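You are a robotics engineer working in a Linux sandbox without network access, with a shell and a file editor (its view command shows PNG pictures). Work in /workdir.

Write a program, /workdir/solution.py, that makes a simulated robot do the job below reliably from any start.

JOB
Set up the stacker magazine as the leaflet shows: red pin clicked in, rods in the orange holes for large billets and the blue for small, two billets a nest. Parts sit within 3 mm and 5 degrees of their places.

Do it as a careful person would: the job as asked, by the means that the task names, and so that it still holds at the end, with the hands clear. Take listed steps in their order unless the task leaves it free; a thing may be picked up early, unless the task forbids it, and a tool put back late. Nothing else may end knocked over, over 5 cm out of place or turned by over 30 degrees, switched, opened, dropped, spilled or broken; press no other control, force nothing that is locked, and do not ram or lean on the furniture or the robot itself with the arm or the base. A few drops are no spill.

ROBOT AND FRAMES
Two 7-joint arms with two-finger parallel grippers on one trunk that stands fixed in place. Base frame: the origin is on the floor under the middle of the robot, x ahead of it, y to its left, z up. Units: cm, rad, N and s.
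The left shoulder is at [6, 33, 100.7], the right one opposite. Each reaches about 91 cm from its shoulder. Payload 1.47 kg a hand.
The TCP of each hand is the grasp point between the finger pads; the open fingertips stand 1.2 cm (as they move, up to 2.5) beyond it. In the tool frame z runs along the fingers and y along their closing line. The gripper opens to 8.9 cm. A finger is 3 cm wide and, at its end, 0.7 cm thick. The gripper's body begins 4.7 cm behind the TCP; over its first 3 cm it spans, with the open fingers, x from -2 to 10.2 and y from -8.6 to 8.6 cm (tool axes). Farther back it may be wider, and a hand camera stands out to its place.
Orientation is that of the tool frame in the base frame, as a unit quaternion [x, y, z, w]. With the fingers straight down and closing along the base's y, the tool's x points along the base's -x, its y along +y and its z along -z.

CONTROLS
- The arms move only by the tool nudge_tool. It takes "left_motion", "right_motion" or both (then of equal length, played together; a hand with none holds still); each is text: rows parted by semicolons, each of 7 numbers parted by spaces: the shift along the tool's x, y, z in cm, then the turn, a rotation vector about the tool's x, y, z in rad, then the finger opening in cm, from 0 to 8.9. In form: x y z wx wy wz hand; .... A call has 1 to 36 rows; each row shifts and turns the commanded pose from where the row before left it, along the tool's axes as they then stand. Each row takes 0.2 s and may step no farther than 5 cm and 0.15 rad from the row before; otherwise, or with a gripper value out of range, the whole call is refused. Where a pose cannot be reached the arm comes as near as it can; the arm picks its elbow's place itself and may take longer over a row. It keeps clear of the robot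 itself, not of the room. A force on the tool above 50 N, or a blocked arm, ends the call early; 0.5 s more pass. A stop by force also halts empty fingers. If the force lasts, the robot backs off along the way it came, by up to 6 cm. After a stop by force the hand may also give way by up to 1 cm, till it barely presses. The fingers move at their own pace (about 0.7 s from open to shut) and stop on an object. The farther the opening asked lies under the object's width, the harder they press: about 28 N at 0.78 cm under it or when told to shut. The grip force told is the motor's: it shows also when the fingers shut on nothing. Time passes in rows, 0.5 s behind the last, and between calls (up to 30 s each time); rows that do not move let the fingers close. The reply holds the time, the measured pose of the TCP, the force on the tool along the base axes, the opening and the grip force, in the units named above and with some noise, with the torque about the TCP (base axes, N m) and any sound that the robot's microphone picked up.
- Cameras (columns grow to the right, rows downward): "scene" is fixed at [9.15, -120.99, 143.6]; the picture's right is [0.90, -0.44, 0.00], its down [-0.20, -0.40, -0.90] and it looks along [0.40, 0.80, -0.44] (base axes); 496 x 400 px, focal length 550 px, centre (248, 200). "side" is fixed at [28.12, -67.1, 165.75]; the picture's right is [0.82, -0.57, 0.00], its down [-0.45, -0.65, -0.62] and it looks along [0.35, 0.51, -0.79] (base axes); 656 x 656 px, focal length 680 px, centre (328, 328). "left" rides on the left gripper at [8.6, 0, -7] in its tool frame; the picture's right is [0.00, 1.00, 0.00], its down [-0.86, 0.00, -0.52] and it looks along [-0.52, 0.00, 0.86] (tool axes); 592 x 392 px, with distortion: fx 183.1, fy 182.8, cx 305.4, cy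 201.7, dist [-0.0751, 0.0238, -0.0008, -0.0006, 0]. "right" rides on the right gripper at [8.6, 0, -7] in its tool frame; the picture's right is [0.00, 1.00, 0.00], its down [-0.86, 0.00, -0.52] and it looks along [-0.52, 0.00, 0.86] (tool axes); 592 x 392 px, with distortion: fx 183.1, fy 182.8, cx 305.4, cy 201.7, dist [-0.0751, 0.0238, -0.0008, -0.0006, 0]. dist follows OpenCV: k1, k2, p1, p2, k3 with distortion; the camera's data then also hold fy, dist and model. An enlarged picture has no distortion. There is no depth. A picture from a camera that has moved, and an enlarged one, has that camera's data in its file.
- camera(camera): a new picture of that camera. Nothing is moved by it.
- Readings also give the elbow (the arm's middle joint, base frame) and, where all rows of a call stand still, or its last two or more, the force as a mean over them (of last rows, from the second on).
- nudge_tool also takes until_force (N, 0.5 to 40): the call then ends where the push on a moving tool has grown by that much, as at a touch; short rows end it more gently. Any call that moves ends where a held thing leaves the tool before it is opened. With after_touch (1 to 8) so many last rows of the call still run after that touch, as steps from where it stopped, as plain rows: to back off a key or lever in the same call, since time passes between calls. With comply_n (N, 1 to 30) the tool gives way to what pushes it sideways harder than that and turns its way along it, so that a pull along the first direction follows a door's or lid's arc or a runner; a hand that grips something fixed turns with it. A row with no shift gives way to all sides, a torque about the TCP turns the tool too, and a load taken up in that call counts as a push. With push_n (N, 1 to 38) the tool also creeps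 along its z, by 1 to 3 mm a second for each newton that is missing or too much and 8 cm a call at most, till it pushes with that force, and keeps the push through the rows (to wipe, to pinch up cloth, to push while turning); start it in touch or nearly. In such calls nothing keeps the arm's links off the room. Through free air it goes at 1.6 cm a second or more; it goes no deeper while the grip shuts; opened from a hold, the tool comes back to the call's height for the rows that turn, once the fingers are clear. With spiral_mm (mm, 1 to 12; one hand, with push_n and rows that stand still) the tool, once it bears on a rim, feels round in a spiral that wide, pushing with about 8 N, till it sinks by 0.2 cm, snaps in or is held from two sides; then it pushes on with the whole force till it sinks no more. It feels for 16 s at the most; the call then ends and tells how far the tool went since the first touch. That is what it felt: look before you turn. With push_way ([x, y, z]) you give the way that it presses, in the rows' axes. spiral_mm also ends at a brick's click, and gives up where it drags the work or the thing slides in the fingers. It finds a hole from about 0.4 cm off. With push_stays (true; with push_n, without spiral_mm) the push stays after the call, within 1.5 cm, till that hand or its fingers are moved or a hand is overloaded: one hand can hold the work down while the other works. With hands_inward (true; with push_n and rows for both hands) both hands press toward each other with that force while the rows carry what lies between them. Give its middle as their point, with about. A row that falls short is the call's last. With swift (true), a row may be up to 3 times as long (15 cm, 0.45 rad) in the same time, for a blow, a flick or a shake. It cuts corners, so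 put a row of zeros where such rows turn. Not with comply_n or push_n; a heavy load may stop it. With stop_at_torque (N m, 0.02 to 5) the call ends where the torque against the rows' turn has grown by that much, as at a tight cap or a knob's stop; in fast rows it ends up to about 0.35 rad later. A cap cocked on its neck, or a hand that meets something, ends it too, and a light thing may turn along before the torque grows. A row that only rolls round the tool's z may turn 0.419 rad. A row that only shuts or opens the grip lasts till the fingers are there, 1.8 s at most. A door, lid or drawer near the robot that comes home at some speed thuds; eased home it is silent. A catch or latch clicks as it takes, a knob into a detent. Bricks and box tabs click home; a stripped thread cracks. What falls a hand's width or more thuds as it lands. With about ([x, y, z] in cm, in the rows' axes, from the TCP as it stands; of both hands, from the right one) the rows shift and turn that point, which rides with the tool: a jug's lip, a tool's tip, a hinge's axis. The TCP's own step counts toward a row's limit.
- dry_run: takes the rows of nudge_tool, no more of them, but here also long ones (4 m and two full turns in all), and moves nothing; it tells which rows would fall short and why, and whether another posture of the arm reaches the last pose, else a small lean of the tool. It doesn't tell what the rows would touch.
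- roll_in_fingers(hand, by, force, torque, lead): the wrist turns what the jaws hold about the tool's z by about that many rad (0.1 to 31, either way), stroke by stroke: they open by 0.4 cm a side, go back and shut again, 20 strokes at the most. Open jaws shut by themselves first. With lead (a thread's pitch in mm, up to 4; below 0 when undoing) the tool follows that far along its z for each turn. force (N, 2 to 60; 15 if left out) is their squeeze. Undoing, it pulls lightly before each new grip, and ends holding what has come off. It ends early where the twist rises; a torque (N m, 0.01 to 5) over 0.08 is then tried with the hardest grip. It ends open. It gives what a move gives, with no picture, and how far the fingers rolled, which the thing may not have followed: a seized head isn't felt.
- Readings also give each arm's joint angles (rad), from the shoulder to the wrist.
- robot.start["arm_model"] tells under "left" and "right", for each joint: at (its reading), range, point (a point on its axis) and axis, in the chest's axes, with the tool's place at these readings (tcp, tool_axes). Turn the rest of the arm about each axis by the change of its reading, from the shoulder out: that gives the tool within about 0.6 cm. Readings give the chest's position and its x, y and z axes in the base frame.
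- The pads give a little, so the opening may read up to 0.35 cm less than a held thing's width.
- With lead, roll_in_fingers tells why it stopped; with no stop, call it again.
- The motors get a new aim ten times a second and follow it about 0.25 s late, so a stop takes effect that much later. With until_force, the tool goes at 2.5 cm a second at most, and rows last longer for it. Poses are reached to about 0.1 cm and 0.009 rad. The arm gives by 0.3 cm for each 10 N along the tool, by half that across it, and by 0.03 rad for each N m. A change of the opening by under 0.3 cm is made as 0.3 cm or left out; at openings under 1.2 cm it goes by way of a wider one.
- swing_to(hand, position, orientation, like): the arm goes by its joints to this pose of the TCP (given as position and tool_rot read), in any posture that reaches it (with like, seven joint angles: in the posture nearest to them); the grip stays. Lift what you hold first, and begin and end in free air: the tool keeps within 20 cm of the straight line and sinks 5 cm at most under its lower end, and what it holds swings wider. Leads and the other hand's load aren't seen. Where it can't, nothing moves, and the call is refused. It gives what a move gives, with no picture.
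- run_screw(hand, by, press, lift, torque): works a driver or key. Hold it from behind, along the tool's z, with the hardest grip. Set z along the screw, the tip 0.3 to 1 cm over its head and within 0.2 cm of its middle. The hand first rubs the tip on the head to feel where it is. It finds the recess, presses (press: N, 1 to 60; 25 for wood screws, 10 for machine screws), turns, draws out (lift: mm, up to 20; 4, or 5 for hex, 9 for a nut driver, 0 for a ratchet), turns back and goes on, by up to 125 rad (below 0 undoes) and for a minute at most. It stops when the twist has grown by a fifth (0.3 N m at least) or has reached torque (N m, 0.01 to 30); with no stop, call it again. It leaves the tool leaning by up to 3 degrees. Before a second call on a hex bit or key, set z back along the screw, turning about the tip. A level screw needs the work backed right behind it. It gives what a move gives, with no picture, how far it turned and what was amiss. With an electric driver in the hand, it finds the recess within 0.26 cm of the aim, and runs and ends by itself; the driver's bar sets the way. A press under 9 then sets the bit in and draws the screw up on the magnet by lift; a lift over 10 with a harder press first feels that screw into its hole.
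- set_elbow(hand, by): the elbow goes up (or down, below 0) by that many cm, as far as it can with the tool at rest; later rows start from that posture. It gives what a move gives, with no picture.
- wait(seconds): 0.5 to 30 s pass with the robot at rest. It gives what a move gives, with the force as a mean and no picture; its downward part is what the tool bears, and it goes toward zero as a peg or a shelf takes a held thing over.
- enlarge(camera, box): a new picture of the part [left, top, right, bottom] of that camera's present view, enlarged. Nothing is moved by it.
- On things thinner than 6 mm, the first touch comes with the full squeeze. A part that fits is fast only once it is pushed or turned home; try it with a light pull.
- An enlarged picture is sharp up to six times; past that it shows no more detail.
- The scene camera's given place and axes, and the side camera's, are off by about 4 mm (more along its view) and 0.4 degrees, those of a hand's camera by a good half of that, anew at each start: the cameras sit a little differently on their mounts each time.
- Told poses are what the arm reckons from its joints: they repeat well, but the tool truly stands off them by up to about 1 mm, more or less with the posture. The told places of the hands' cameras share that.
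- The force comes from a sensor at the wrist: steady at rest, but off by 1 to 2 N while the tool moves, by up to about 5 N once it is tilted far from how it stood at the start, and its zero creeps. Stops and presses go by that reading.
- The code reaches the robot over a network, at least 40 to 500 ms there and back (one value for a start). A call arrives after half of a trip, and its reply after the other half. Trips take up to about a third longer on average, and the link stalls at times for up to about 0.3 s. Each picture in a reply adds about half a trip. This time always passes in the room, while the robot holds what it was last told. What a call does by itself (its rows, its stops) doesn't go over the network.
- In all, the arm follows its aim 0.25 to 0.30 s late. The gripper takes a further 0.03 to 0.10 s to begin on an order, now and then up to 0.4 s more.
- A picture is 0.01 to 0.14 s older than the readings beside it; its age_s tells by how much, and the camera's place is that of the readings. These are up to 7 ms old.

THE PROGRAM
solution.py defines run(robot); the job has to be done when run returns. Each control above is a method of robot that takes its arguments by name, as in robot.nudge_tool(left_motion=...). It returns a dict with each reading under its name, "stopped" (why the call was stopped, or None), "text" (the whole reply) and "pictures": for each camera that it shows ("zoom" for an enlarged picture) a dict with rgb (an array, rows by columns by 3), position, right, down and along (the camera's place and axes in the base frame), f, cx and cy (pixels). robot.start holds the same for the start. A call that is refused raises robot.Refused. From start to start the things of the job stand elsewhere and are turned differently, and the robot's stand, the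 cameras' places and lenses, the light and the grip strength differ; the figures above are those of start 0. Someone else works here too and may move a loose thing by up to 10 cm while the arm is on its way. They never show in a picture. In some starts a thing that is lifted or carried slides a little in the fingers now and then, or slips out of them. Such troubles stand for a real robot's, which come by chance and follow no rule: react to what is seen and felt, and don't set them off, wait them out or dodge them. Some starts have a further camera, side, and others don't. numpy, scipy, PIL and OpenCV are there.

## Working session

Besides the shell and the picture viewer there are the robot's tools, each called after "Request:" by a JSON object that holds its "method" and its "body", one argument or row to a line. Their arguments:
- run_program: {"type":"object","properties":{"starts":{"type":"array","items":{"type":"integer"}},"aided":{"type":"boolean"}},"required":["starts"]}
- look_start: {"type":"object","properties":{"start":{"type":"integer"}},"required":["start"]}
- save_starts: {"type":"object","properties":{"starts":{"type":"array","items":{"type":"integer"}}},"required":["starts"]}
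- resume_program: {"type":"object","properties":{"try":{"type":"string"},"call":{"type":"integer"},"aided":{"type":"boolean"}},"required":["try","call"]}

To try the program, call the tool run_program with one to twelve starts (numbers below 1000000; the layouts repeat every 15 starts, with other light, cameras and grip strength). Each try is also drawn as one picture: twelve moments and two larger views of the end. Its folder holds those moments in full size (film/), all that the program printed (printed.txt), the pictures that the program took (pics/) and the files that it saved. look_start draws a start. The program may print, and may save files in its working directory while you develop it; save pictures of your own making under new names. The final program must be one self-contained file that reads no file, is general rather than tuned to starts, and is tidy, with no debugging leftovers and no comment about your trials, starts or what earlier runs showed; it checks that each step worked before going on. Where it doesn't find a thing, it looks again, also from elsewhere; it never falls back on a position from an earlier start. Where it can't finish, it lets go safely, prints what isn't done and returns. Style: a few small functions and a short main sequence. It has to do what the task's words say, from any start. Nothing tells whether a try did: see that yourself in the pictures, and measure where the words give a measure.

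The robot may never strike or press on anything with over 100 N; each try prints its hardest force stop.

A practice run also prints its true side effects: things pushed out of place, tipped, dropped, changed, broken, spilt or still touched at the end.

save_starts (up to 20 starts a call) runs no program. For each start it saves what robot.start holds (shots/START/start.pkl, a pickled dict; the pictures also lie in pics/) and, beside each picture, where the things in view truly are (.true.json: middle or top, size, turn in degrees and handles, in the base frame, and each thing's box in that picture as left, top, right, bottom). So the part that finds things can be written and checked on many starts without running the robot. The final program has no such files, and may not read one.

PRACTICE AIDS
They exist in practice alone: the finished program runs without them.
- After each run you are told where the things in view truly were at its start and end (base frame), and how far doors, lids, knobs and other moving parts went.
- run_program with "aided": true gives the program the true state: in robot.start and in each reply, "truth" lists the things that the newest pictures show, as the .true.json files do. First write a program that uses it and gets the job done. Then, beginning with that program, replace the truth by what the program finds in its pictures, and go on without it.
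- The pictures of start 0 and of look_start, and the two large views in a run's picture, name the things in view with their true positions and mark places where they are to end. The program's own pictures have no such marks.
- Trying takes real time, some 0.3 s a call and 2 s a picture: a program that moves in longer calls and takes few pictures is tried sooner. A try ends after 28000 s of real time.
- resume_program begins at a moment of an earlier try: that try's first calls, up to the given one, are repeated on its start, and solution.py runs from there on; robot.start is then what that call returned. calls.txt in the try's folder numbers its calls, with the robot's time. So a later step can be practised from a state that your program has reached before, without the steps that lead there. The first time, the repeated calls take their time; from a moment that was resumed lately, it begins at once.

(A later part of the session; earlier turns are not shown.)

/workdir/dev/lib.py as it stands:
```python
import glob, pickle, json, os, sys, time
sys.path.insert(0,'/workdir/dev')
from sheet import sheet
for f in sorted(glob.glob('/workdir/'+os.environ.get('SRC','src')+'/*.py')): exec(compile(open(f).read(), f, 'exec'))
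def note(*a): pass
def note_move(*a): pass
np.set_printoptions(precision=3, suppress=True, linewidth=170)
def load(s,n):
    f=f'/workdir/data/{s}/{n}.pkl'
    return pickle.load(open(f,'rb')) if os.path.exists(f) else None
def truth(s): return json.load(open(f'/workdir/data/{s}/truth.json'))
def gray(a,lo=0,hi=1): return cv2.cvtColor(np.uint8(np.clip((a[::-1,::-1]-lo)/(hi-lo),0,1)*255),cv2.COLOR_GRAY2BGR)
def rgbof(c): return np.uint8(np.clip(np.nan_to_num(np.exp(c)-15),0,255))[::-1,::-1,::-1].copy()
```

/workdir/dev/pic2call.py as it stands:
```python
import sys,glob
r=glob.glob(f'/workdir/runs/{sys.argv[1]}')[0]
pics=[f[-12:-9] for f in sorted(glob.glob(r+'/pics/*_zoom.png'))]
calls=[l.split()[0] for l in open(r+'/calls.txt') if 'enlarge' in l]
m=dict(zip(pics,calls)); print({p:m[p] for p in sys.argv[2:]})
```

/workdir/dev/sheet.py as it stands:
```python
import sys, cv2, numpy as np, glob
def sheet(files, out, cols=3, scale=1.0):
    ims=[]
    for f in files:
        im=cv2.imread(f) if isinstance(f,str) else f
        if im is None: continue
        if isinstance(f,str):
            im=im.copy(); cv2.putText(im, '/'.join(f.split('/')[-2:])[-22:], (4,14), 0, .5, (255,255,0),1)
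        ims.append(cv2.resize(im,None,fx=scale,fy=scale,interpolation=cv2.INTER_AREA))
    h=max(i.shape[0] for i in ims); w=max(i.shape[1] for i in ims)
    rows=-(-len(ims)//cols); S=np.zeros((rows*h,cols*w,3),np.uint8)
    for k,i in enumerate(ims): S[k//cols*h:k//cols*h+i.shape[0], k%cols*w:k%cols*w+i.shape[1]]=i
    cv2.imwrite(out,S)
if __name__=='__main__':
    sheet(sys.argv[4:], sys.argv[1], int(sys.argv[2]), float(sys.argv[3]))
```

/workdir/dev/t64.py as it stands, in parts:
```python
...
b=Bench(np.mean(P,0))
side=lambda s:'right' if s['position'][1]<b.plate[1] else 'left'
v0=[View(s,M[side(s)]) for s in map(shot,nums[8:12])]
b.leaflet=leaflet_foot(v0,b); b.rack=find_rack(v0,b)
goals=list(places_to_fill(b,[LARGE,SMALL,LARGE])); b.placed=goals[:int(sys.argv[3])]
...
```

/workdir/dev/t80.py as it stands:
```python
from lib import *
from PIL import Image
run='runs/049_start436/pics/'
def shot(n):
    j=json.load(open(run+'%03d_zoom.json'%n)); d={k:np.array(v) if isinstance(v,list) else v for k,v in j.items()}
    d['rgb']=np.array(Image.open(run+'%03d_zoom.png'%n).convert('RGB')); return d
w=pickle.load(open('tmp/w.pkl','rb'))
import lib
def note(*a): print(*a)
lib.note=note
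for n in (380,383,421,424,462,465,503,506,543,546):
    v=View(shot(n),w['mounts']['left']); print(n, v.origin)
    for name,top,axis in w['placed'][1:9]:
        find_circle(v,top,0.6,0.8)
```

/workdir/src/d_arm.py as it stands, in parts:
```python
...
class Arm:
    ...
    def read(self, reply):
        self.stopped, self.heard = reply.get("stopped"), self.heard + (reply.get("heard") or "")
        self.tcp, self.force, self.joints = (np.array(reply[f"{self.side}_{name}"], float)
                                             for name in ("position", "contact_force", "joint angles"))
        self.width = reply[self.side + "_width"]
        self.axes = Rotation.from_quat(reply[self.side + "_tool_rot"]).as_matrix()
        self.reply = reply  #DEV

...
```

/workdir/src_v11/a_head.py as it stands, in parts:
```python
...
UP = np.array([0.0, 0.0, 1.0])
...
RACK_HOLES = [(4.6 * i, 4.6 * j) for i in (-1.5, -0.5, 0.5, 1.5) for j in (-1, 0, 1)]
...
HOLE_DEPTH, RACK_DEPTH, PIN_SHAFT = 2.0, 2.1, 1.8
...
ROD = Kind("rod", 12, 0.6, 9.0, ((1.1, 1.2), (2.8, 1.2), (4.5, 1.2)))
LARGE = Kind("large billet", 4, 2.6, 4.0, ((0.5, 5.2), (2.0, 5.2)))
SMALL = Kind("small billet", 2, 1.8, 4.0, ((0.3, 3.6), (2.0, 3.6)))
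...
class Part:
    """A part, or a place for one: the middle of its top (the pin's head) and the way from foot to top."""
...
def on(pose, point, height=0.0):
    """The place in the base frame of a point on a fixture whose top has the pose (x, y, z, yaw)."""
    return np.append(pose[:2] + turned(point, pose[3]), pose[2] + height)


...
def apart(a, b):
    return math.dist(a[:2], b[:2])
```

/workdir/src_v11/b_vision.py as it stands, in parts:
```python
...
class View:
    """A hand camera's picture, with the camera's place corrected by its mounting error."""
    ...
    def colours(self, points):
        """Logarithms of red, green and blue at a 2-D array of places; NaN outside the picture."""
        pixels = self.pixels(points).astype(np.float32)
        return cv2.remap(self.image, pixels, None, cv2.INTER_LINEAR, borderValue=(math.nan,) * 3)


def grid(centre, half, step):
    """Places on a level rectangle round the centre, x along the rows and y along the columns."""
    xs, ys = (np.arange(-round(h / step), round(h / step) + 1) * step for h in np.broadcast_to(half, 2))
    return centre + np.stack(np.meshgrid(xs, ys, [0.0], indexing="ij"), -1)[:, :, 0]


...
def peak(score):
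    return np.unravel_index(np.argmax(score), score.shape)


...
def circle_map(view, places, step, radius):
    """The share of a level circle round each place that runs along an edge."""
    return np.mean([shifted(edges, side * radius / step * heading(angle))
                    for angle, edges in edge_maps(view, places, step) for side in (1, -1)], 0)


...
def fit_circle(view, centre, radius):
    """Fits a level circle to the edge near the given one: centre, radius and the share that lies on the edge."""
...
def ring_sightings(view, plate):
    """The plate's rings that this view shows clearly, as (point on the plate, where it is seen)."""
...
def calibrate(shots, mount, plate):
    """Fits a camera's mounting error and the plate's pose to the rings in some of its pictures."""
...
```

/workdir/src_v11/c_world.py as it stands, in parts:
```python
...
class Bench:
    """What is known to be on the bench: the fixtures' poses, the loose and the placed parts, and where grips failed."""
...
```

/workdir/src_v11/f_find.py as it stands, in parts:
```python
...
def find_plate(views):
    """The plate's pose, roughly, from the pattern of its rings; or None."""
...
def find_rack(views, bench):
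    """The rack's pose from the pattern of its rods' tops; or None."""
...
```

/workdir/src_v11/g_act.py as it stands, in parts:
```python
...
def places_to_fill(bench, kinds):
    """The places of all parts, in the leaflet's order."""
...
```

```bash
cd /workdir && echo $PYTHONPATH; python dev/t64.py runs/049_start436 -8.5 9 && python dev/t80.py | head -60
```

```text
4 [ 65.8 -19.  117. ] (393, 592, 3)
8 [ 66.   18.9 117. ] (393, 592, 3)
11 [ 65.7  -4.6 101.5] (393, 592, 3)
14 [ 67.7  -0.5 102.5] (393, 592, 3)
18 [ 70.1   3.6 101.5] (393, 592, 3)
26 [ 71.5 -19.6 101.4] (393, 592, 3)
29 [ 70.1 -15.2 102.5] (393, 592, 3)
33 [ 69.  -10.8 101.5] (393, 592, 3)
37 [ 65.8 -22.4 117. ] (393, 592, 3)
39 [ 69.9 -48.4 117. ] (393, 592, 3)
45 [ 66.    5.4 117. ] (393, 592, 3)
48 [ 70.   31.3 117. ] (393, 592, 3)
right [-0.223 -0.105  0.01  -0.003  0.001 -0.   ] [71.915 -8.478 77.245 -0.   ]
left [ 0.252 -0.104  0.107  0.    -0.002 -0.005] [72.034 -8.586 77.234  0.001]
[71.975 -8.532 77.24   0.001] [69.975 23.868 76.54   0.   ]
380 [ 71.288   0.738 101.341]
   circle [75.303  2.97  84.24 ] off [ 0.048 -0.125] r 0.610 of 0.60 score 0.83 share 1.00 True
   circle [71.966  6.303 84.24 ] off [ 0.099 -0.176] r 0.611 of 0.60 score 0.86 share 0.98 True
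   circle [71.97  -0.367 84.24 ] off [0.05  0.032] r 0.696 of 0.60 score 0.80 share 0.75 True
   circle [68.633  2.966 84.24 ] off [ 0.147 -0.121] r 0.611 of 0.60 score 0.76 share 0.95 True
   circle [73.766 -6.738 84.24 ] off [ 0.064 -0.017] r 0.604 of 0.60 score 0.68 share 1.00 True
   circle [ 73.768 -10.323  84.24 ] off [0.065 0.014] r 0.597 of 0.60 score 0.81 share 1.00 True
   circle [70.181 -6.74  84.24 ] off [ 0.161 -0.035] r 0.582 of 0.60 score 0.67 share 1.00 True
   circle [ 70.183 -10.325  84.24 ] off [0.151 0.027] r 0.581 of 0.60 score 0.80 share 0.90 True
383 [71.772  0.88  98.312]
   circle [75.303  2.97  84.24 ] off [ 0.043 -0.114] r 0.607 of 0.60 score 0.85 share 1.00 True
   circle [71.966  6.303 84.24 ] off [ 0.095 -0.164] r 0.608 of 0.60 score 0.85 share 1.00 True
   circle [71.97  -0.367 84.24 ] off [ 0.084 -0.052] r 0.613 of 0.60 score 0.81 share 0.85 True
   circle [68.633  2.966 84.24 ] off [ 0.058 -0.106] r 0.510 of 0.60 score 0.67 share 0.85 False
   circle [73.766 -6.738 84.24 ] off [0.067 0.013] r 0.601 of 0.60 score 0.85 share 0.97 True
   circle [ 73.768 -10.323  84.24 ] off [0.05  0.041] r 0.592 of 0.60 score 0.55 share 0.73 True
   circle [70.181 -6.74  84.24 ] off [ 0.172 -0.041] r 0.560 of 0.60 score 0.79 share 0.78 True
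   circle [ 70.183 -10.325  84.24 ] off [0.147 0.042] r 0.588 of 0.60 score 0.80 share 0.90 True
421 [ 71.368   0.767 101.202]
   circle [75.303  2.97  84.24 ] off [ 0.005 -0.111] r 0.608 of 0.60 score 0.82 share 1.00 True
   circle [71.966  6.303 84.24 ] off [ 0.068 -0.172] r 0.607 of 0.60 score 0.86 share 0.98 True
   circle [71.97  -0.367 84.24 ] off [ 0.046 -0.02 ] r 0.631 of 0.60 score 0.75 share 0.72 True
   circle [68.633  2.966 84.24 ] off [ 0.127 -0.105] r 0.608 of 0.60 score 0.75 share 0.90 True
   circle [73.766 -6.738 84.24 ] off [0.02  0.041] r 0.594 of 0.60 score 0.67 share 1.00 True
   circle [ 73.768 -10.323  84.24 ] off [0.025 0.071] r 0.595 of 0.60 score 0.82 share 1.00 True
   circle [70.181 -6.74  84.24 ] off [0.137 0.011] r 0.581 of 0.60 score 0.68 share 0.98 True
   circle [ 70.183 -10.325  84.24 ] off [0.125 0.084] r 0.578 of 0.60 score 0.78 share 0.92 True
424 [71.652  0.93  98.371]
   circle [75.303  2.97  84.24 ] off [ 0.03  -0.119] r 0.607 of 0.60 score 0.86 share 1.00 True
   circle [71.966  6.303 84.24 ] off [ 0.089 -0.17 ] r 0.608 of 0.60 score 0.83 share 1.00 True
   circle [71.97  -0.367 84.24 ] off [ 0.074 -0.053] r 0.612 of 0.60 score 0.81 share 0.88 True
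   circle [68.633  2.966 84.24 ] off [ 0.04  -0.104] r 0.520 of 0.60 score 0.69 share 0.80 False
   circle [73.766 -6.738 84.24 ] off [0.058 0.019] r 0.599 of 0.60 score 0.85 share 0.97 True
   circle [ 73.768 -10.323  84.24 ] off [0.046 0.05 ] r 0.594 of 0.60 score 0.53 share 0.68 True
   circle [70.181 -6.74  84.24 ] off [ 0.163 -0.032] r 0.564 of 0.60 score 0.82 share 0.75 True
   circle [ 70.183 -10.325  84.24 ] off [0.142 0.058] r 0.585 of 0.60 score 0.78 share 0.90 True
462 [ 71.288   0.688 101.361]
   circle [75.303  2.97  84.24 ] off [ 0.036 -0.097] r 0.611 of 0.60 score 0.83 share 1.00 True
   circle [71.966  6.303 84.24 ] off [ 0.082 -0.147] r 0.611 of 0.60 score 0.86 share 1.00 True
   circle [71.97  -0.367 84.24 ] off [ 0.062 -0.011] r 0.642 of 0.60 score 0.75 share 0.75 True
   circle [68.633  2.966 84.24 ] off [ 0.132 -0.094] r 0.609 of 0.60 score 0.78 share 0.95 True
   circle [73.766 -6.738 84.24 ] off [0.055 0.009] r 0.605 of 0.60 score 0.68 share 1.00 True
   circle [ 73.768 -10.323  84.24 ] off [0.056 0.034] r 0.600 of 0.60 score 0.83 share 1.00 True
   circle [70.181 -6.74  84.24 ] off [ 0.146 -0.014] r 0.586 of 0.60 score 0.69 share 1.00 True
   circle [ 70.183 -10.325  84.24 ] off [0.137 0.048] r 0.582 of 0.60 score 0.76 share 0.92 True
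465 [71.633  0.811 98.281]
   circle [75.303  2.97  84.24 ] off [ 0.039 -0.114] r 0.605 of 0.60 score 0.85 share 1.00 True
   circle [71.966  6.303 84.24 ] off [ 0.099 -0.164] r 0.608 of 0.60 score 0.83 share 0.97 True
   circle [71.97  -0.367 84.24 ] off [ 0.085 -0.047] r 0.614 of 0.60 score 0.83 share 0.83 True
   circle [68.633  2.966 84.24 ] off [ 0.033 -0.109] r 0.537 of 0.60 score 0.67 share 0.75 True
   circle [73.766 -6.738 84.24 ] off [0.062 0.028] r 0.598 of 0.60 score 0.82 share 0.98 True
   circle [ 73.768 -10.323  84.24 ] off [0.054 0.056] r 0.595 of 0.60 score 0.53 share 0.67 True
   circle [70.181 -6.74  84.24 ] off [ 0.175 -0.029] r 0.560 of 0.60 score 0.82 share 0.75 True
   circle [ 70.183 -10.325  84.24 ] off [0.153 0.062] r 0.586 of 0.60 score 0.80 share 0.88 True
503 [ 71.267   0.668 101.332]
   circle [75.303  2.97  84.24 ] off [ 0.062 -0.105] r 0.612 of 0.60 score 0.82 share 1.00 True
   circle [71.966  6.303 84.24 ] off [ 0.102 -0.154] r 0.610 of 0.60 score 0.85 share 1.00 True
   circle [71.97  -0.367 84.24 ] off [ 0.088 -0.028] r 0.636 of 0.60 score 0.76 share 0.73 True
   circle [68.633  2.966 84.24 ] off [ 0.152 -0.103] r 0.609 of 0.60 score 0.80 share 0.95 True
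   circle [73.766 -6.738 84.24 ] off [ 0.087 -0.004] r 0.604 of 0.60 score 0.69 share 1.00 True
```

```bash
cd /workdir && cat runs/0[3-4]*/printed.txt | sed 's/x = [0-9]*//' | sort | uniq -c | sort -rn | head -30; grep -l "a rod has been moved" runs/*/printed.txt; grep -l "a rod is not where" runs/*/printed.txt; grep -l "stopped on its way" runs/*/printed.txt; python dev/pic2call.py 049_start436 264 268 270 278 280 283 285 291 294 300 307 311 313 320 327 335 338 346 348 354 356 359 361 364 366 368 370 374 377 380
```

```text
     37 Looking again: a rod was lost in lifting
     28 Looking again: dropped on purpose
     12 Looking again: the fingers missed a rod
     11 Looking again: a small billet was lost in lifting
     11 Looking again: a large billet has been moved
     10 Looking again: a rod does not sit in its place
      9 Looking again: a pin has been moved
      8 Looking again: no small billet is in reach
      8 Looking again: a rod has been moved
      6 Looking again: no rod is in reach
      6 Looking again: a large billet was lost in lifting
      5 Looking again: a small billet is not where it was
      4 Looking again: no rod was found
      4 Looking again: a small billet has been moved
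      4 Looking again: a fallen small billet had to be rolled nearer
      3 Looking again: the right hand was stopped on its way
      3 Looking again: the fingers missed a large billet
      3 Looking again: a small billet does not sit in its place
      2 {'name': 'guide rod', 'centre': [72.0, 39.1, 78.9], 'size': [1.2, 1.2, 9.0], 'yaw': -87.0, 'tilt': 7, 'foot_top_z': [74.4, 83.5]}
      2 right [33.95, -33.13, 107.69] [[1.0, -0.0, 0.002], [0.0, -1.0, -0.002], [0.002, 0.002, -1.0]] 8.88
      2 Not done: still to go in: 4 x rod, 4 x large billet, 2 x small billet
      2 Not done: still to go in: 1 x small billet, 1 x large billet
      2 Looking again: the left hand was stopped on its way
      2 Looking again: the fingers missed a small billet
      2 Looking again: a rod did not get to its place
      2 Looking again: a pin was lost in lifting
      1 {'name': 'guide rod', 'centre': [76.1, 2.6, 82.4], 'size': [1.2, 1.2, 9.0], 'yaw': -64.0, 'tilt': 169, 'foot_top_z': [77.8, 86.9]}
      1 {'name': 'guide rod', 'centre': [71.0, 42.2, 77.2], 'size': [1.2, 1.2, 9.0], 'yaw': -121.0, 'tilt': 90, 'foot_top_z': [76.5, 77.9]}
      1 {'name': 'guide rod', 'centre': [70.3, 9.7, 94.7], 'size': [1.2, 1.2, 9.0], 'yaw': 98.0, 'tilt': 176, 'foot_top_z': [90.2, 99.2]}
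      1 {'name': 'guide rod', 'centre': [70.1, 9.4, 81.7], 'size': [1.2, 1.2, 9.0], 'yaw': 95.0, 'tilt': 174, 'foot_top_z': [77.1, 86.3]}
runs/046_start424/printed.txt
runs/049_start436/printed.txt
runs/014_start38/printed.txt
runs/028_start119/printed.txt
runs/029_start140/printed.txt
runs/039_start412/printed.txt
runs/041_start424/printed.txt
runs/041_start429/printed.txt
runs/049_start436/printed.txt
runs/049_start437/printed.txt
{'264': '228', '268': '232', '270': '234', '278': '241', '280': '243', '283': '246', '285': '248', '291': '253', '294': '256', '300': '262', '307': '268', '311': '272', '313': '274', '320': '281', '327': '287', '335': '295', '338': '298', '346': '305', '348': '307', '354': '313', '356': '315', '359': '317', '361': '319', '364': '322', '366': '324', '368': '326', '370': '328', '374': '332', '377': '334', '380': '336'}
```

```bash
cd /workdir && sed -n '300,440p' runs/049_start436/calls.txt | tr '\n' ';' | cut -c1-5000; echo; for n in 285 291 294 300 307 311 313 320 327 335 338 346 348 354 356 359; do python - <<EOF
import json
j=json.load(open('/workdir/runs/049_start436/pics/${n}_zoom.json')); print($n,[round(v,1) for v in j['position']],[round(v,2) for v in j['along']])
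EOF
done; ls runs/049_start436/pics | head -20
```

```text
300 456.2 s nudge_tool;301 457.8 s nudge_tool;302 459.4 s swing_to;303 460.9 s swing_to;304 462.3 s nudge_tool;305 462.3 s enlarge;306 463.9 s swing_to;307 464.0 s enlarge;308 466.1 s swing_to;309 467.4 s swing_to;310 468.8 s swing_to;311 470.9 s swing_to;312 473.1 s nudge_tool;313 473.1 s enlarge;314 475.5 s swing_to;315 475.5 s enlarge;316 479.5 s swing_to;317 479.6 s enlarge;318 481.1 s swing_to;319 481.1 s enlarge;320 483.7 s swing_to;321 486.2 s swing_to;322 486.3 s enlarge;323 488.6 s swing_to;324 488.6 s enlarge;325 495.9 s swing_to;326 496.0 s enlarge;327 498.1 s swing_to;328 498.1 s enlarge;329 500.7 s swing_to;330 502.2 s swing_to;331 504.4 s swing_to;332 504.4 s enlarge;333 506.4 s swing_to;334 506.4 s enlarge;335 538.7 s swing_to;336 538.7 s enlarge;337 539.9 s swing_to;338 542.7 s nudge_tool;339 542.7 s enlarge;340 543.8 s nudge_tool;341 545.0 s nudge_tool;342 546.7 s swing_to;343 547.9 s nudge_tool;344 548.0 s enlarge;345 549.5 s swing_to;346 549.6 s enlarge;347 551.4 s swing_to;348 553.9 s swing_to;349 553.9 s enlarge;350 556.4 s swing_to;351 556.4 s enlarge;352 561.1 s swing_to;353 561.2 s enlarge;354 562.7 s swing_to;355 562.7 s enlarge;356 564.2 s swing_to;357 565.4 s swing_to;358 566.6 s swing_to;359 568.7 s swing_to;360 568.8 s enlarge;361 570.4 s swing_to;362 570.4 s enlarge;363 577.4 s swing_to;364 577.4 s enlarge;365 579.4 s swing_to;366 579.4 s enlarge;367 581.2 s swing_to;368 583.0 s swing_to;369 583.0 s enlarge;370 584.2 s swing_to;371 584.3 s enlarge;372 616.1 s swing_to;373 618.5 s swing_to;374 620.0 s swing_to;375 620.1 s enlarge;376 622.0 s swing_to;377 624.0 s nudge_tool;378 624.1 s enlarge;379 625.1 s nudge_tool;380 626.3 s nudge_tool;381 628.2 s swing_to;382 629.6 s nudge_tool;383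 629.6 s enlarge;384 632.0 s swing_to;385 632.1 s enlarge;386 634.6 s swing_to;387 636.4 s swing_to;388 636.4 s enlarge;389 638.2 s swing_to;390 638.3 s enlarge;391 643.2 s swing_to;392 643.3 s enlarge;393 645.6 s swing_to;394 645.6 s enlarge;395 646.9 s swing_to;396 648.2 s swing_to;397 649.4 s swing_to;398 650.8 s swing_to;399 650.9 s enlarge;400 652.4 s swing_to;401 652.4 s enlarge;402 659.6 s swing_to;403 659.7 s enlarge;404 661.0 s swing_to;405 661.0 s enlarge;406 662.9 s swing_to;407 664.6 s swing_to;408 664.6 s enlarge;409 665.9 s swing_to;410 665.9 s enlarge;411 697.7 s swing_to;412 699.3 s swing_to;413 701.6 s swing_to;414 701.7 s enlarge;415 702.9 s swing_to;416 705.6 s nudge_tool;417 705.7 s enlarge;418 706.7 s nudge_tool;419 707.9 s nudge_tool;420 709.7 s swing_to;421 711.1 s nudge_tool;422 711.1 s enlarge;423 713.5 s swing_to;424 713.5 s enlarge;425 716.1 s swing_to;426 718.6 s swing_to;427 718.7 s enlarge;428 721.1 s swing_to;429 721.2 s enlarge;430 725.8 s swing_to;431 725.9 s enlarge;432 728.2 s swing_to;433 728.2 s enlarge;434 730.3 s swing_to;435 731.5 s swing_to;436 732.8 s swing_to;437 734.0 s swing_to;438 734.1 s enlarge;439 735.6 s swing_to;440 735.6 s enlarge;

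285 [69.9, -48.4, 117.1] [-0.02, -0.0, -1.0]
291 [75.8, 18.8, 101.4] [-0.02, -0.0, -1.0]
294 [75.7, 18.4, 97.6] [-0.02, 0.0, -1.0]
300 [73.6, -6.8, 105.2] [-0.02, -0.0, -1.0]
307 [73.7, -6.8, 101.5] [-0.02, -0.0, -1.0]
311 [66.6, 23.4, 101.4] [-0.02, -0.0, -1.0]
313 [66.6, 23.4, 97.7] [-0.02, 0.01, -1.0]
320 [73.6, -10.9, 105.2] [-0.02, 0.01, -1.0]
327 [73.5, -10.9, 101.0] [-0.02, 0.01, -1.0]
335 [66.0, 20.9, 101.3] [-0.02, -0.01, -1.0]
338 [65.6, 21.5, 97.7] [-0.02, -0.01, -1.0]
346 [65.8, -22.5, 117.1] [-0.02, 0.0, -1.0]
348 [69.9, -48.5, 117.0] [-0.03, 0.0, -1.0]
354 [66.0, 5.4, 117.1] [-0.02, 0.0, -1.0]
356 [70.0, 31.3, 117.0] [-0.02, -0.0, -1.0]
359 [57.9, 15.3, 117.2] [-0.02, 0.0, -1.0]
000_left.json
000_left.png
000_right.json
000_right.png
000_scene.json
000_scene.png
000_side.json
000_side.png
004_zoom.json
004_zoom.png
008_zoom.json
008_zoom.png
011_zoom.json
011_zoom.png
014_zoom.json
014_zoom.png
018_zoom.json
018_zoom.png
026_zoom.json
026_zoom.png
```

```bash
cd /workdir && cat runs/0[2-4]*/log.txt | grep "circle" | grep "of 0.60" | awk '{print $NF}' | sort | uniq -c; cat runs/0[2-4]*/log.txt | grep "circle" | grep "of 0.60" | grep False | sed 's/.*off//' | head -60
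```

```text
     51 False
   2565 True
 [-0.03 -0.42] r 0.561 of 0.60 score 0.30 share 0.82 False
 [ 0.4  -0.41] r 0.461 of 0.60 score 0.42 share 0.93 False
 [ 0.43 -0.38] r 0.461 of 0.60 score 0.40 share 1.00 False
 [ 0.41 -0.39] r 0.459 of 0.60 score 0.41 share 0.93 False
 [ 0.43 -0.34] r 0.460 of 0.60 score 0.40 share 0.98 False
 [ 0.39 -0.32] r 0.460 of 0.60 score 0.42 share 1.00 False
 [ 0.38 -0.33] r 0.471 of 0.60 score 0.45 share 0.98 False
 [ 0.38 -0.36] r 0.472 of 0.60 score 0.48 share 1.00 False
 [ 0.37 -0.34] r 0.470 of 0.60 score 0.43 share 0.98 False
 [ 0.41 -0.31] r 0.470 of 0.60 score 0.47 share 1.00 False
 [ 0.35 -0.37] r 0.470 of 0.60 score 0.45 share 0.98 False
 [0.34 0.05] r 0.414 of 0.60 score 0.73 share 1.00 False
 [0.35 0.07] r 0.419 of 0.60 score 0.75 share 1.00 False
 [0.36 0.06] r 0.423 of 0.60 score 0.74 share 1.00 False
 [0.34 0.16] r 0.422 of 0.60 score 0.72 share 1.00 False
 [0.36 0.05] r 0.427 of 0.60 score 0.75 share 1.00 False
 [ 0.43 -0.32] r 0.456 of 0.60 score 0.43 share 1.00 False
 [ 0.41 -0.37] r 0.456 of 0.60 score 0.42 share 1.00 False
 [ 0.35 -0.27] r 0.455 of 0.60 score 0.43 share 0.98 False
 [ 0.39 -0.37] r 0.452 of 0.60 score 0.42 share 0.97 False
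 [ 0.41 -0.33] r 0.456 of 0.60 score 0.45 share 0.90 False
 [ 0.83 -0.41] r 0.406 of 0.60 score 0.85 share 0.92 False
 [ 0.82 -0.44] r 0.407 of 0.60 score 0.84 share 0.80 False
 [ 0.81 -0.51] r 0.403 of 0.60 score 0.84 share 0.83 False
 [ 1.   -0.37] r 0.542 of 0.60 score 0.86 share 0.55 False
 [ 0.82 -0.45] r 0.408 of 0.60 score 0.85 share 0.83 False
 [ 0.12 -0.53] r 0.682 of 0.60 score 0.21 share 0.63 False
 [-0.09 -0.38] r 0.636 of 0.60 score 0.27 share 0.77 False
 [-0.42  0.26] r 0.502 of 0.60 score 0.22 share 0.58 False
 [ 0.23 -0.3 ] r 0.388 of 0.60 score 0.89 share 0.95 False
 [ 0.17 -0.21] r 0.388 of 0.60 score 0.88 share 0.97 False
 [1.09 1.19] r 0.416 of 0.60 score 0.84 share 1.00 False
 [ 0.74 -0.4 ] r 0.395 of 0.60 score 0.83 share 0.97 False
 [ 1.12 -1.11] r 0.440 of 0.60 score 0.84 share 1.00 False
 [ 0.74 -0.42] r 0.389 of 0.60 score 0.86 share 1.00 False
 [-0.56 -0.58] r 0.518 of 0.60 score 0.26 share 0.65 False
 [-0.75 -1.22] r 0.493 of 0.60 score 0.86 share 1.00 False
 [0.93 0.43] r 0.459 of 0.60 score 0.63 share 0.80 False
 [-0.14 -1.37] r 0.489 of 0.60 score 0.84 share 1.00 False
 [-0.21 -1.15] r 0.485 of 0.60 score 0.83 share 1.00 False
 [-0.2  -1.14] r 0.483 of 0.60 score 0.83 share 1.00 False
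 [-0.2  -1.15] r 0.480 of 0.60 score 0.83 share 1.00 False
 [-0.2  -1.14] r 0.479 of 0.60 score 0.84 share 1.00 False
 [-0.56  0.05] r 0.491 of 0.60 score 0.21 share 0.60 False
 [-0.48  0.22] r 0.776 of 0.60 score 0.26 share 0.57 False
 [-0.69  0.3 ] r 0.645 of 0.60 score 0.21 share 0.52 False
 [-0.25 -0.45] r 0.427 of 0.60 score 0.52 share 0.67 False
 [-0.74 -0.26] r 0.477 of 0.60 score 0.37 share 0.83 False
 [0.09 0.13] r 0.527 of 0.60 score 0.66 share 0.67 False
 [-0.03  0.05] r 0.523 of 0.60 score 0.64 share 0.82 False
 [-0.04  0.09] r 0.522 of 0.60 score 0.64 share 0.88 False
```

```bash
cd /workdir && cat > dev/t81.py <<'EOF'
# all rod goals in all close pictures over the plate of some final runs: measures of the circle test
from lib import *
from PIL import Image
import glob,sys
def world(run):
    nums=[int(f[-12:-9]) for f in sorted(glob.glob(run+'*_zoom.png')) if f[-13]=='/']
    def shot(n):
        j=json.load(open(run+'%03d_zoom.json'%n)); d={k:np.array(v) if isinstance(v,list) else v for k,v in j.items()}
        d['rgb']=np.array(Image.open(run+'%03d_zoom.png'%n).convert('RGB')); return d
    plate=find_plate([View(shot(n),np.zeros(6)) for n in nums[:2]]); M={}
    sides=['left' if shot(n)['position'][1]>0 else 'right' for n in nums[:2]]
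    own={sides[0]:[nums[0]],sides[1]:[nums[1]]}
    own[sides[1]]+=nums[2:5]; own[sides[0]]+=nums[5:8]; P=[]
    for side,ns in own.items():
        o=[shot(n) for n in ns]; M[side],p=calibrate(o,*calibrate(o,np.zeros(6),plate)); P.append(p)
    return Bench(np.mean(P,0)),M,nums,shot
out=[]
for r in sys.argv[2:]:
    run=r+'/pics/'
    b,M,nums,shot=world(run)
    goals=list(places_to_fill(b,[LARGE,SMALL,LARGE]))[1:13]
    for n in nums[12:]:
        s=shot(n)
        if s['position'][2]>107 or abs(s['position'][1]-b.plate[1])>22: continue
        # which camera: the one whose mount fits the rings
        vs=[View(s,m) for m in M.values()]
        err=[np.median([apart(at,on(b.plate,p)) for p,at in ring_sightings(v,b.plate)] or [9]) for v in vs]
        if min(err)>0.3: continue
        v=vs[int(np.argmin(err))]
        for gi,g in enumerate(goals):
            if apart(g.top,v.origin)>9: continue
            step=0.03+0.6/40; places=grid(g.top,0.6+0.8,step)
            score=circle_map(v,places,step,0.6)*(np.linalg.norm(places-g.top,axis=-1)<=0.6)
            c,rad,share=fit_circle(v,places[peak(score)],0.6)
            col=v.colours(grid(c,0.25,0.05))[...,0]
            dark=np.nanmedian(col)-np.median(v.image[...,0])
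            crop=rgbof(v.colours(grid(g.top,1.5,0.04)))
            out.append(dict(run=r,n=n,g=gi,score=score.max(),rad=rad,share=share,dark=dark,off=apart(c,g.top),crop=crop,h=v.origin[2]))
    print(r,len(out),flush=True)
pickle.dump(out,open(sys.argv[1],'wb'))
EOF
time (python dev/t81.py tmp/c1.pkl runs/049_start43[6-9] > tmp/c1.txt 2>&1 & python dev/t81.py tmp/c2.pkl runs/049_start44[0-3] > tmp/c2.txt 2>&1; wait); cat tmp/c1.txt tmp/c2.txt
```

```text
runs/049_start436 153
/workdir/dev/t81.py:36: RuntimeWarning: All-NaN slice encountered
  dark=np.nanmedian(col)-np.median(v.image[...,0])
runs/049_start437 374
runs/049_start438 601
runs/049_start439 832
runs/049_start440 219
runs/049_start441 442
/workdir/dev/t81.py:36: RuntimeWarning: All-NaN slice encountered
  dark=np.nanmedian(col)-np.median(v.image[...,0])
runs/049_start442 690
runs/049_start443 934
real	1m34.494s
user	3m1.436s
sys	0m1.320s
```

```bash
cd /workdir && cat > dev/t82.py <<'EOF'
from lib import *
D=pickle.load(open('tmp/c1.pkl','rb'))+pickle.load(open('tmp/c2.pkl','rb'))
old=lambda d: d['score']>0.48 and d['share']>0.55 and -0.064<d['rad']-0.6<0.13
new=lambda d: d['score']>0.48 and d['share']>0.55 and -0.13<d['rad']-0.6<0.13 and d['dark']>-0.6
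print(Counter((bool(old(d)),bool(new(d))) for d in D))
A=np.array([[d['dark'],d['rad'],d['score'],d['share'],d['off']] for d in D if old(d)])
print('old accepted pct',np.nanpercentile(A,[0,0.5,1,5,50,95,100],axis=0))
dis=[d for d in D if old(d)!=new(d)]
near=[d for d in D if not old(d) and d['score']>0.48 and d['share']>0.55 and d['rad']>0.44 and not new(d)]
tiles=[]
for d in (dis+near)[:96]:
    t=cv2.resize(d['crop'],(110,110)); 
    cv2.putText(t,'%d%d r%.2f'%(old(d),new(d),d['rad']),(1,10),0,0.38,(0,255,255),1); cv2.putText(t,'d%.2f s%.2f'%(d['dark'],d['score']),(1,106),0,0.38,(0,255,255),1); tiles.append(t)
print(len(dis),len(near))
while len(tiles)%12: tiles.append(np.zeros((110,110,3),np.uint8))
cv2.imwrite('tmp/c.png',np.vstack([np.hstack(tiles[i:i+12]) for i in range(0,len(tiles),12)]))
EOF
python dev/t82.py
```

```text
Counter({(True, True): 930, (False, False): 759, (True, False): 40, (False, True): 37})
old accepted pct [[-1.484  0.536  0.483  0.567  0.003]
 [-1.316  0.543  0.49   0.597  0.008]
 [-1.15   0.546  0.502  0.617  0.014]
 [-0.484  0.569  0.548  0.7    0.027]
 [ 0.016  0.607  0.711  0.917  0.105]
 [ 0.515  0.643  0.85   1.     0.246]
 [ 1.199  0.728  0.957  1.     0.853]]
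77 123
```

View /workdir/tmp/c.png

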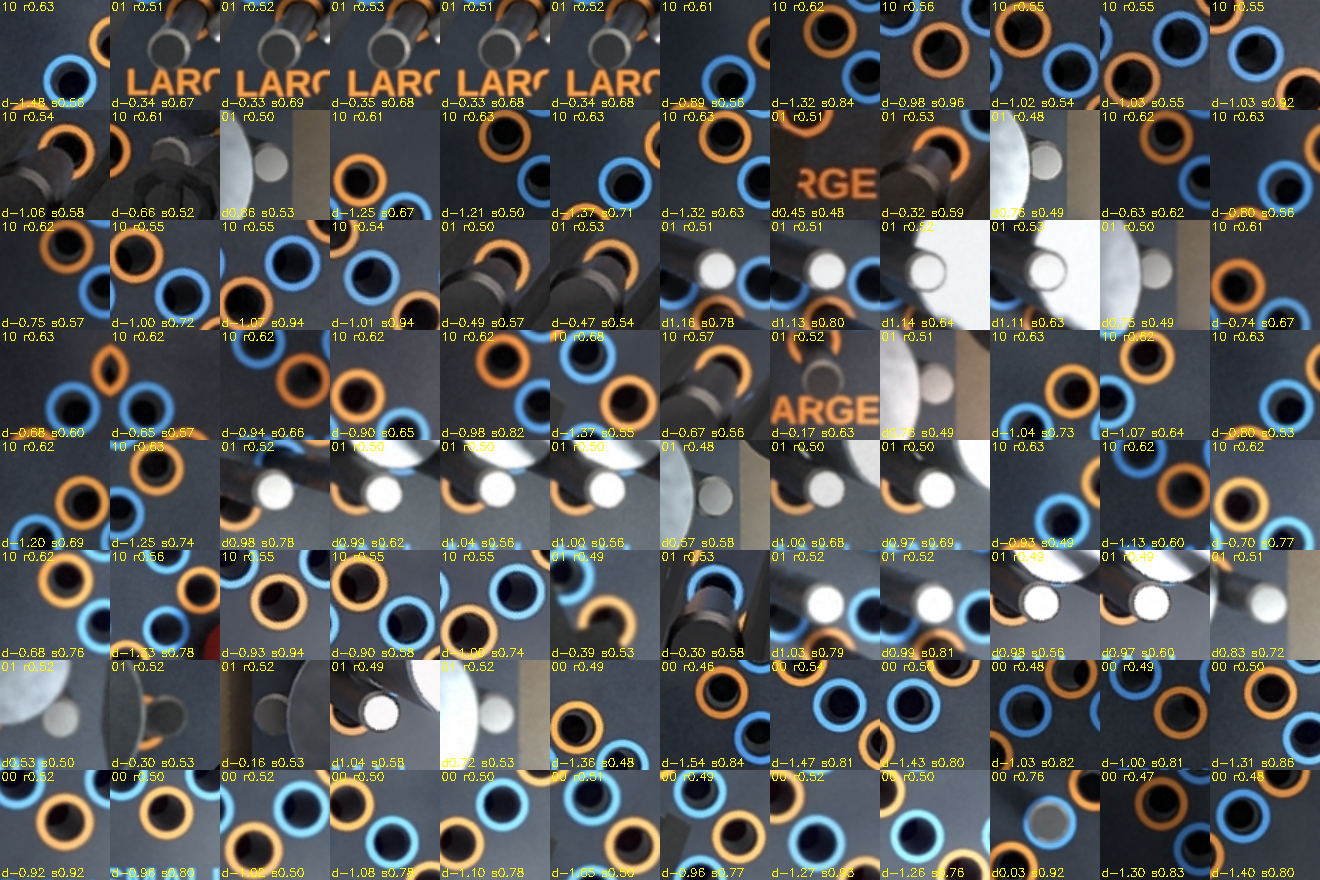

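```bash
cd /workdir && python - <<'EOF'
s=open('dev/t81.py').read()
s=s.replace("goals=list(places_to_fill(b,[LARGE,SMALL,LARGE]))[1:13]",
"""side=lambda s:'right' if s['position'][1]<b.plate[1] else 'left'
    v0=[View(s,M[side(s)]) for s in map(shot,nums[8:12])]; b.rack=find_rack(v0,b)
    goals=[Part(ROD,on(b.rack,h,ROD.length-RACK_DEPTH),UP) for h in RACK_HOLES]""")
s=s.replace("abs(s['position'][1]-b.plate[1])>22","abs(s['position'][1]-b.rack[1])>12")
a=s.index("        # which camera"); e=s.index("        for gi,g")
s=s[:a]+"        v=View(s,M['left'])\n"+s[e:]
s=s.replace("apart(g.top,v.origin)>9","apart(g.top,v.origin)>5.5")
open('dev/t83.py','w').write(s)
EOF
time (python dev/t83.py tmp/r1.pkl runs/049_start43[6-9] runs/049_start44[0-7] > tmp/c1.txt 2>&1 & python dev/t83.py tmp/r2.pkl runs/041_start4* > tmp/c2.txt 2>&1; wait); tail -n3 tmp/c1.txt tmp/c2.txt; sed -i "s#tmp/c1.pkl#'+sys.argv[1]+'#; s#tmp/c2.pkl#'+sys.argv[2]+'#" dev/t82.py; python dev/t82.py tmp/r1.pkl tmp/r2.pkl
```

```text
==> tmp/c1.txt <==
runs/049_start445 802
runs/049_start446 885
runs/049_start447 964

==> tmp/c2.txt <==
runs/041_start433 800
runs/041_start434 882
runs/041_start435 969
Counter({(True, True): 978, (False, False): 917, (True, False): 36, (False, True): 2})
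old accepted pct [[-0.747  0.554  0.482  0.567  0.004]
 [-0.699  0.56   0.485  0.601  0.01 ]
 [-0.68   0.561  0.488  0.617  0.012]
 [-0.501  0.569  0.69   0.811  0.024]
 [-0.018  0.601  0.928  1.     0.108]
 [ 0.537  0.622  0.95   1.     0.281]
 [ 0.766  0.696  0.96   1.     0.578]]
38 64
real	1m35.876s
user	2m58.840s
sys	0m3.949s
```

View /workdir/tmp/c.png

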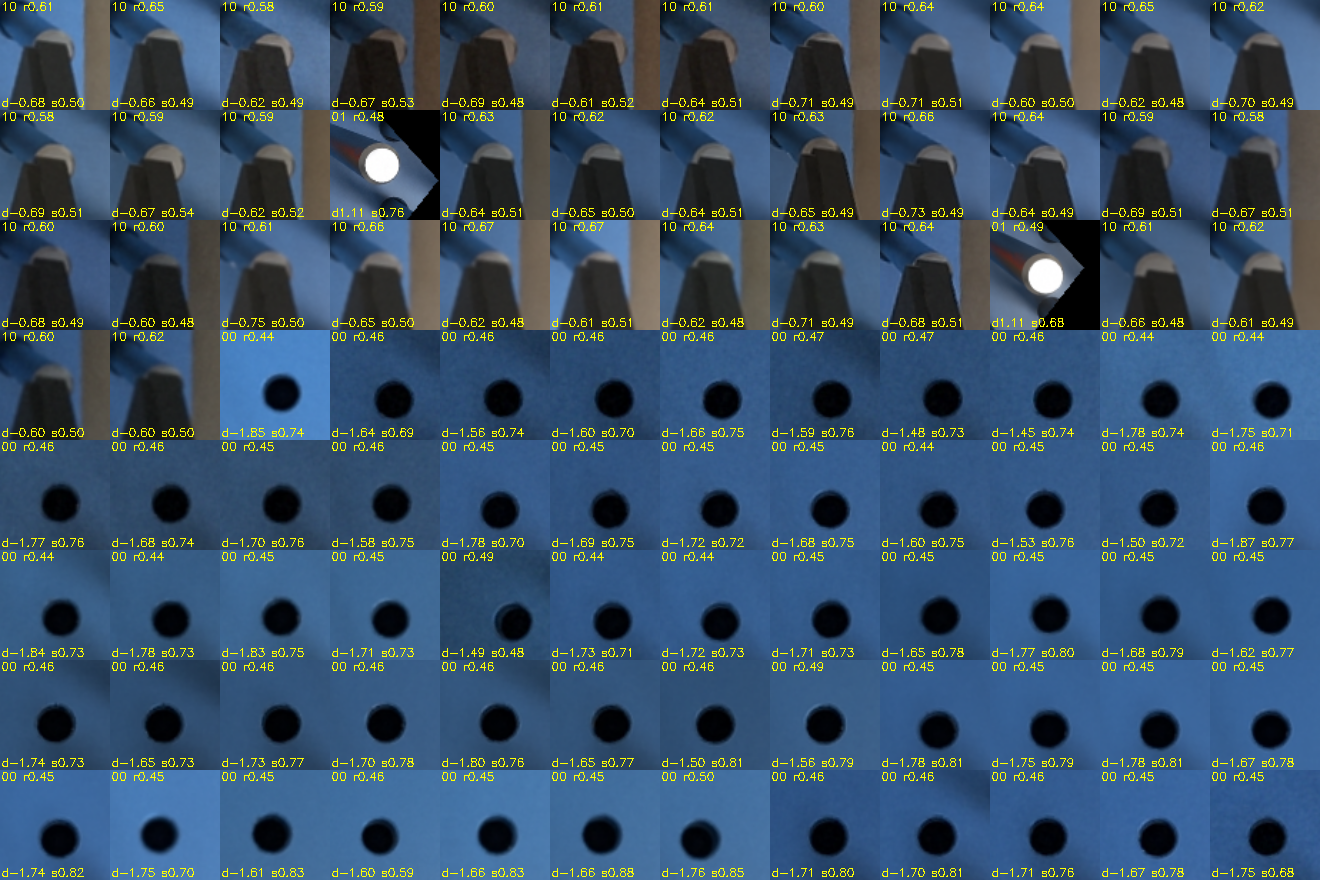

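```bash
cd /workdir && cat > dev/t84.py <<'EOF'
from lib import *
R=pickle.load(open('tmp/r1.pkl','rb'))+pickle.load(open('tmp/r2.pkl','rb'))
P=pickle.load(open('tmp/c1.pkl','rb'))+pickle.load(open('tmp/c2.pkl','rb'))
for name,D,c in (('rack',R,0.7),('plate',P,0.48)):
    G=sorted([d for d in D if d['score']>c and d['share']>0.55 and 0.47<d['rad']<0.73 and -0.75<d['dark'] and d['off']<0.3],key=lambda d:d['dark'])
    print(name,len(G),[round(float(d['dark']),2) for d in G[:24]])
    tiles=[]
    for d in G[:24]:
        t=cv2.resize(d['crop'],(110,110)); cv2.putText(t,'d%.2f s%.2f'%(d['dark'],d['score']),(1,106),0,0.38,(0,255,255),1); tiles.append(t)
    cv2.imwrite('tmp/%s.png'%name,np.vstack([np.hstack(tiles[i:i+12]) for i in range(0,len(tiles),12)]))
cv2.imwrite('tmp/c.png',np.vstack([cv2.imread('tmp/rack.png'),cv2.imread('tmp/plate.png')]))
EOF
python dev/t84.py
```

```text
rack 922 [-0.53, -0.52, -0.52, -0.51, -0.51, -0.51, -0.51, -0.51, -0.5, -0.5, -0.5, -0.49, -0.48, -0.48, -0.47, -0.47, -0.47, -0.47, -0.47, -0.47, -0.47, -0.47, -0.46, -0.46]
plate 963 [-0.73, -0.69, -0.67, -0.66, -0.53, -0.53, -0.52, -0.5, -0.5, -0.49, -0.49, -0.48, -0.48, -0.47, -0.46, -0.46, -0.46, -0.46, -0.45, -0.45, -0.44, -0.44, -0.44, -0.44]
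```

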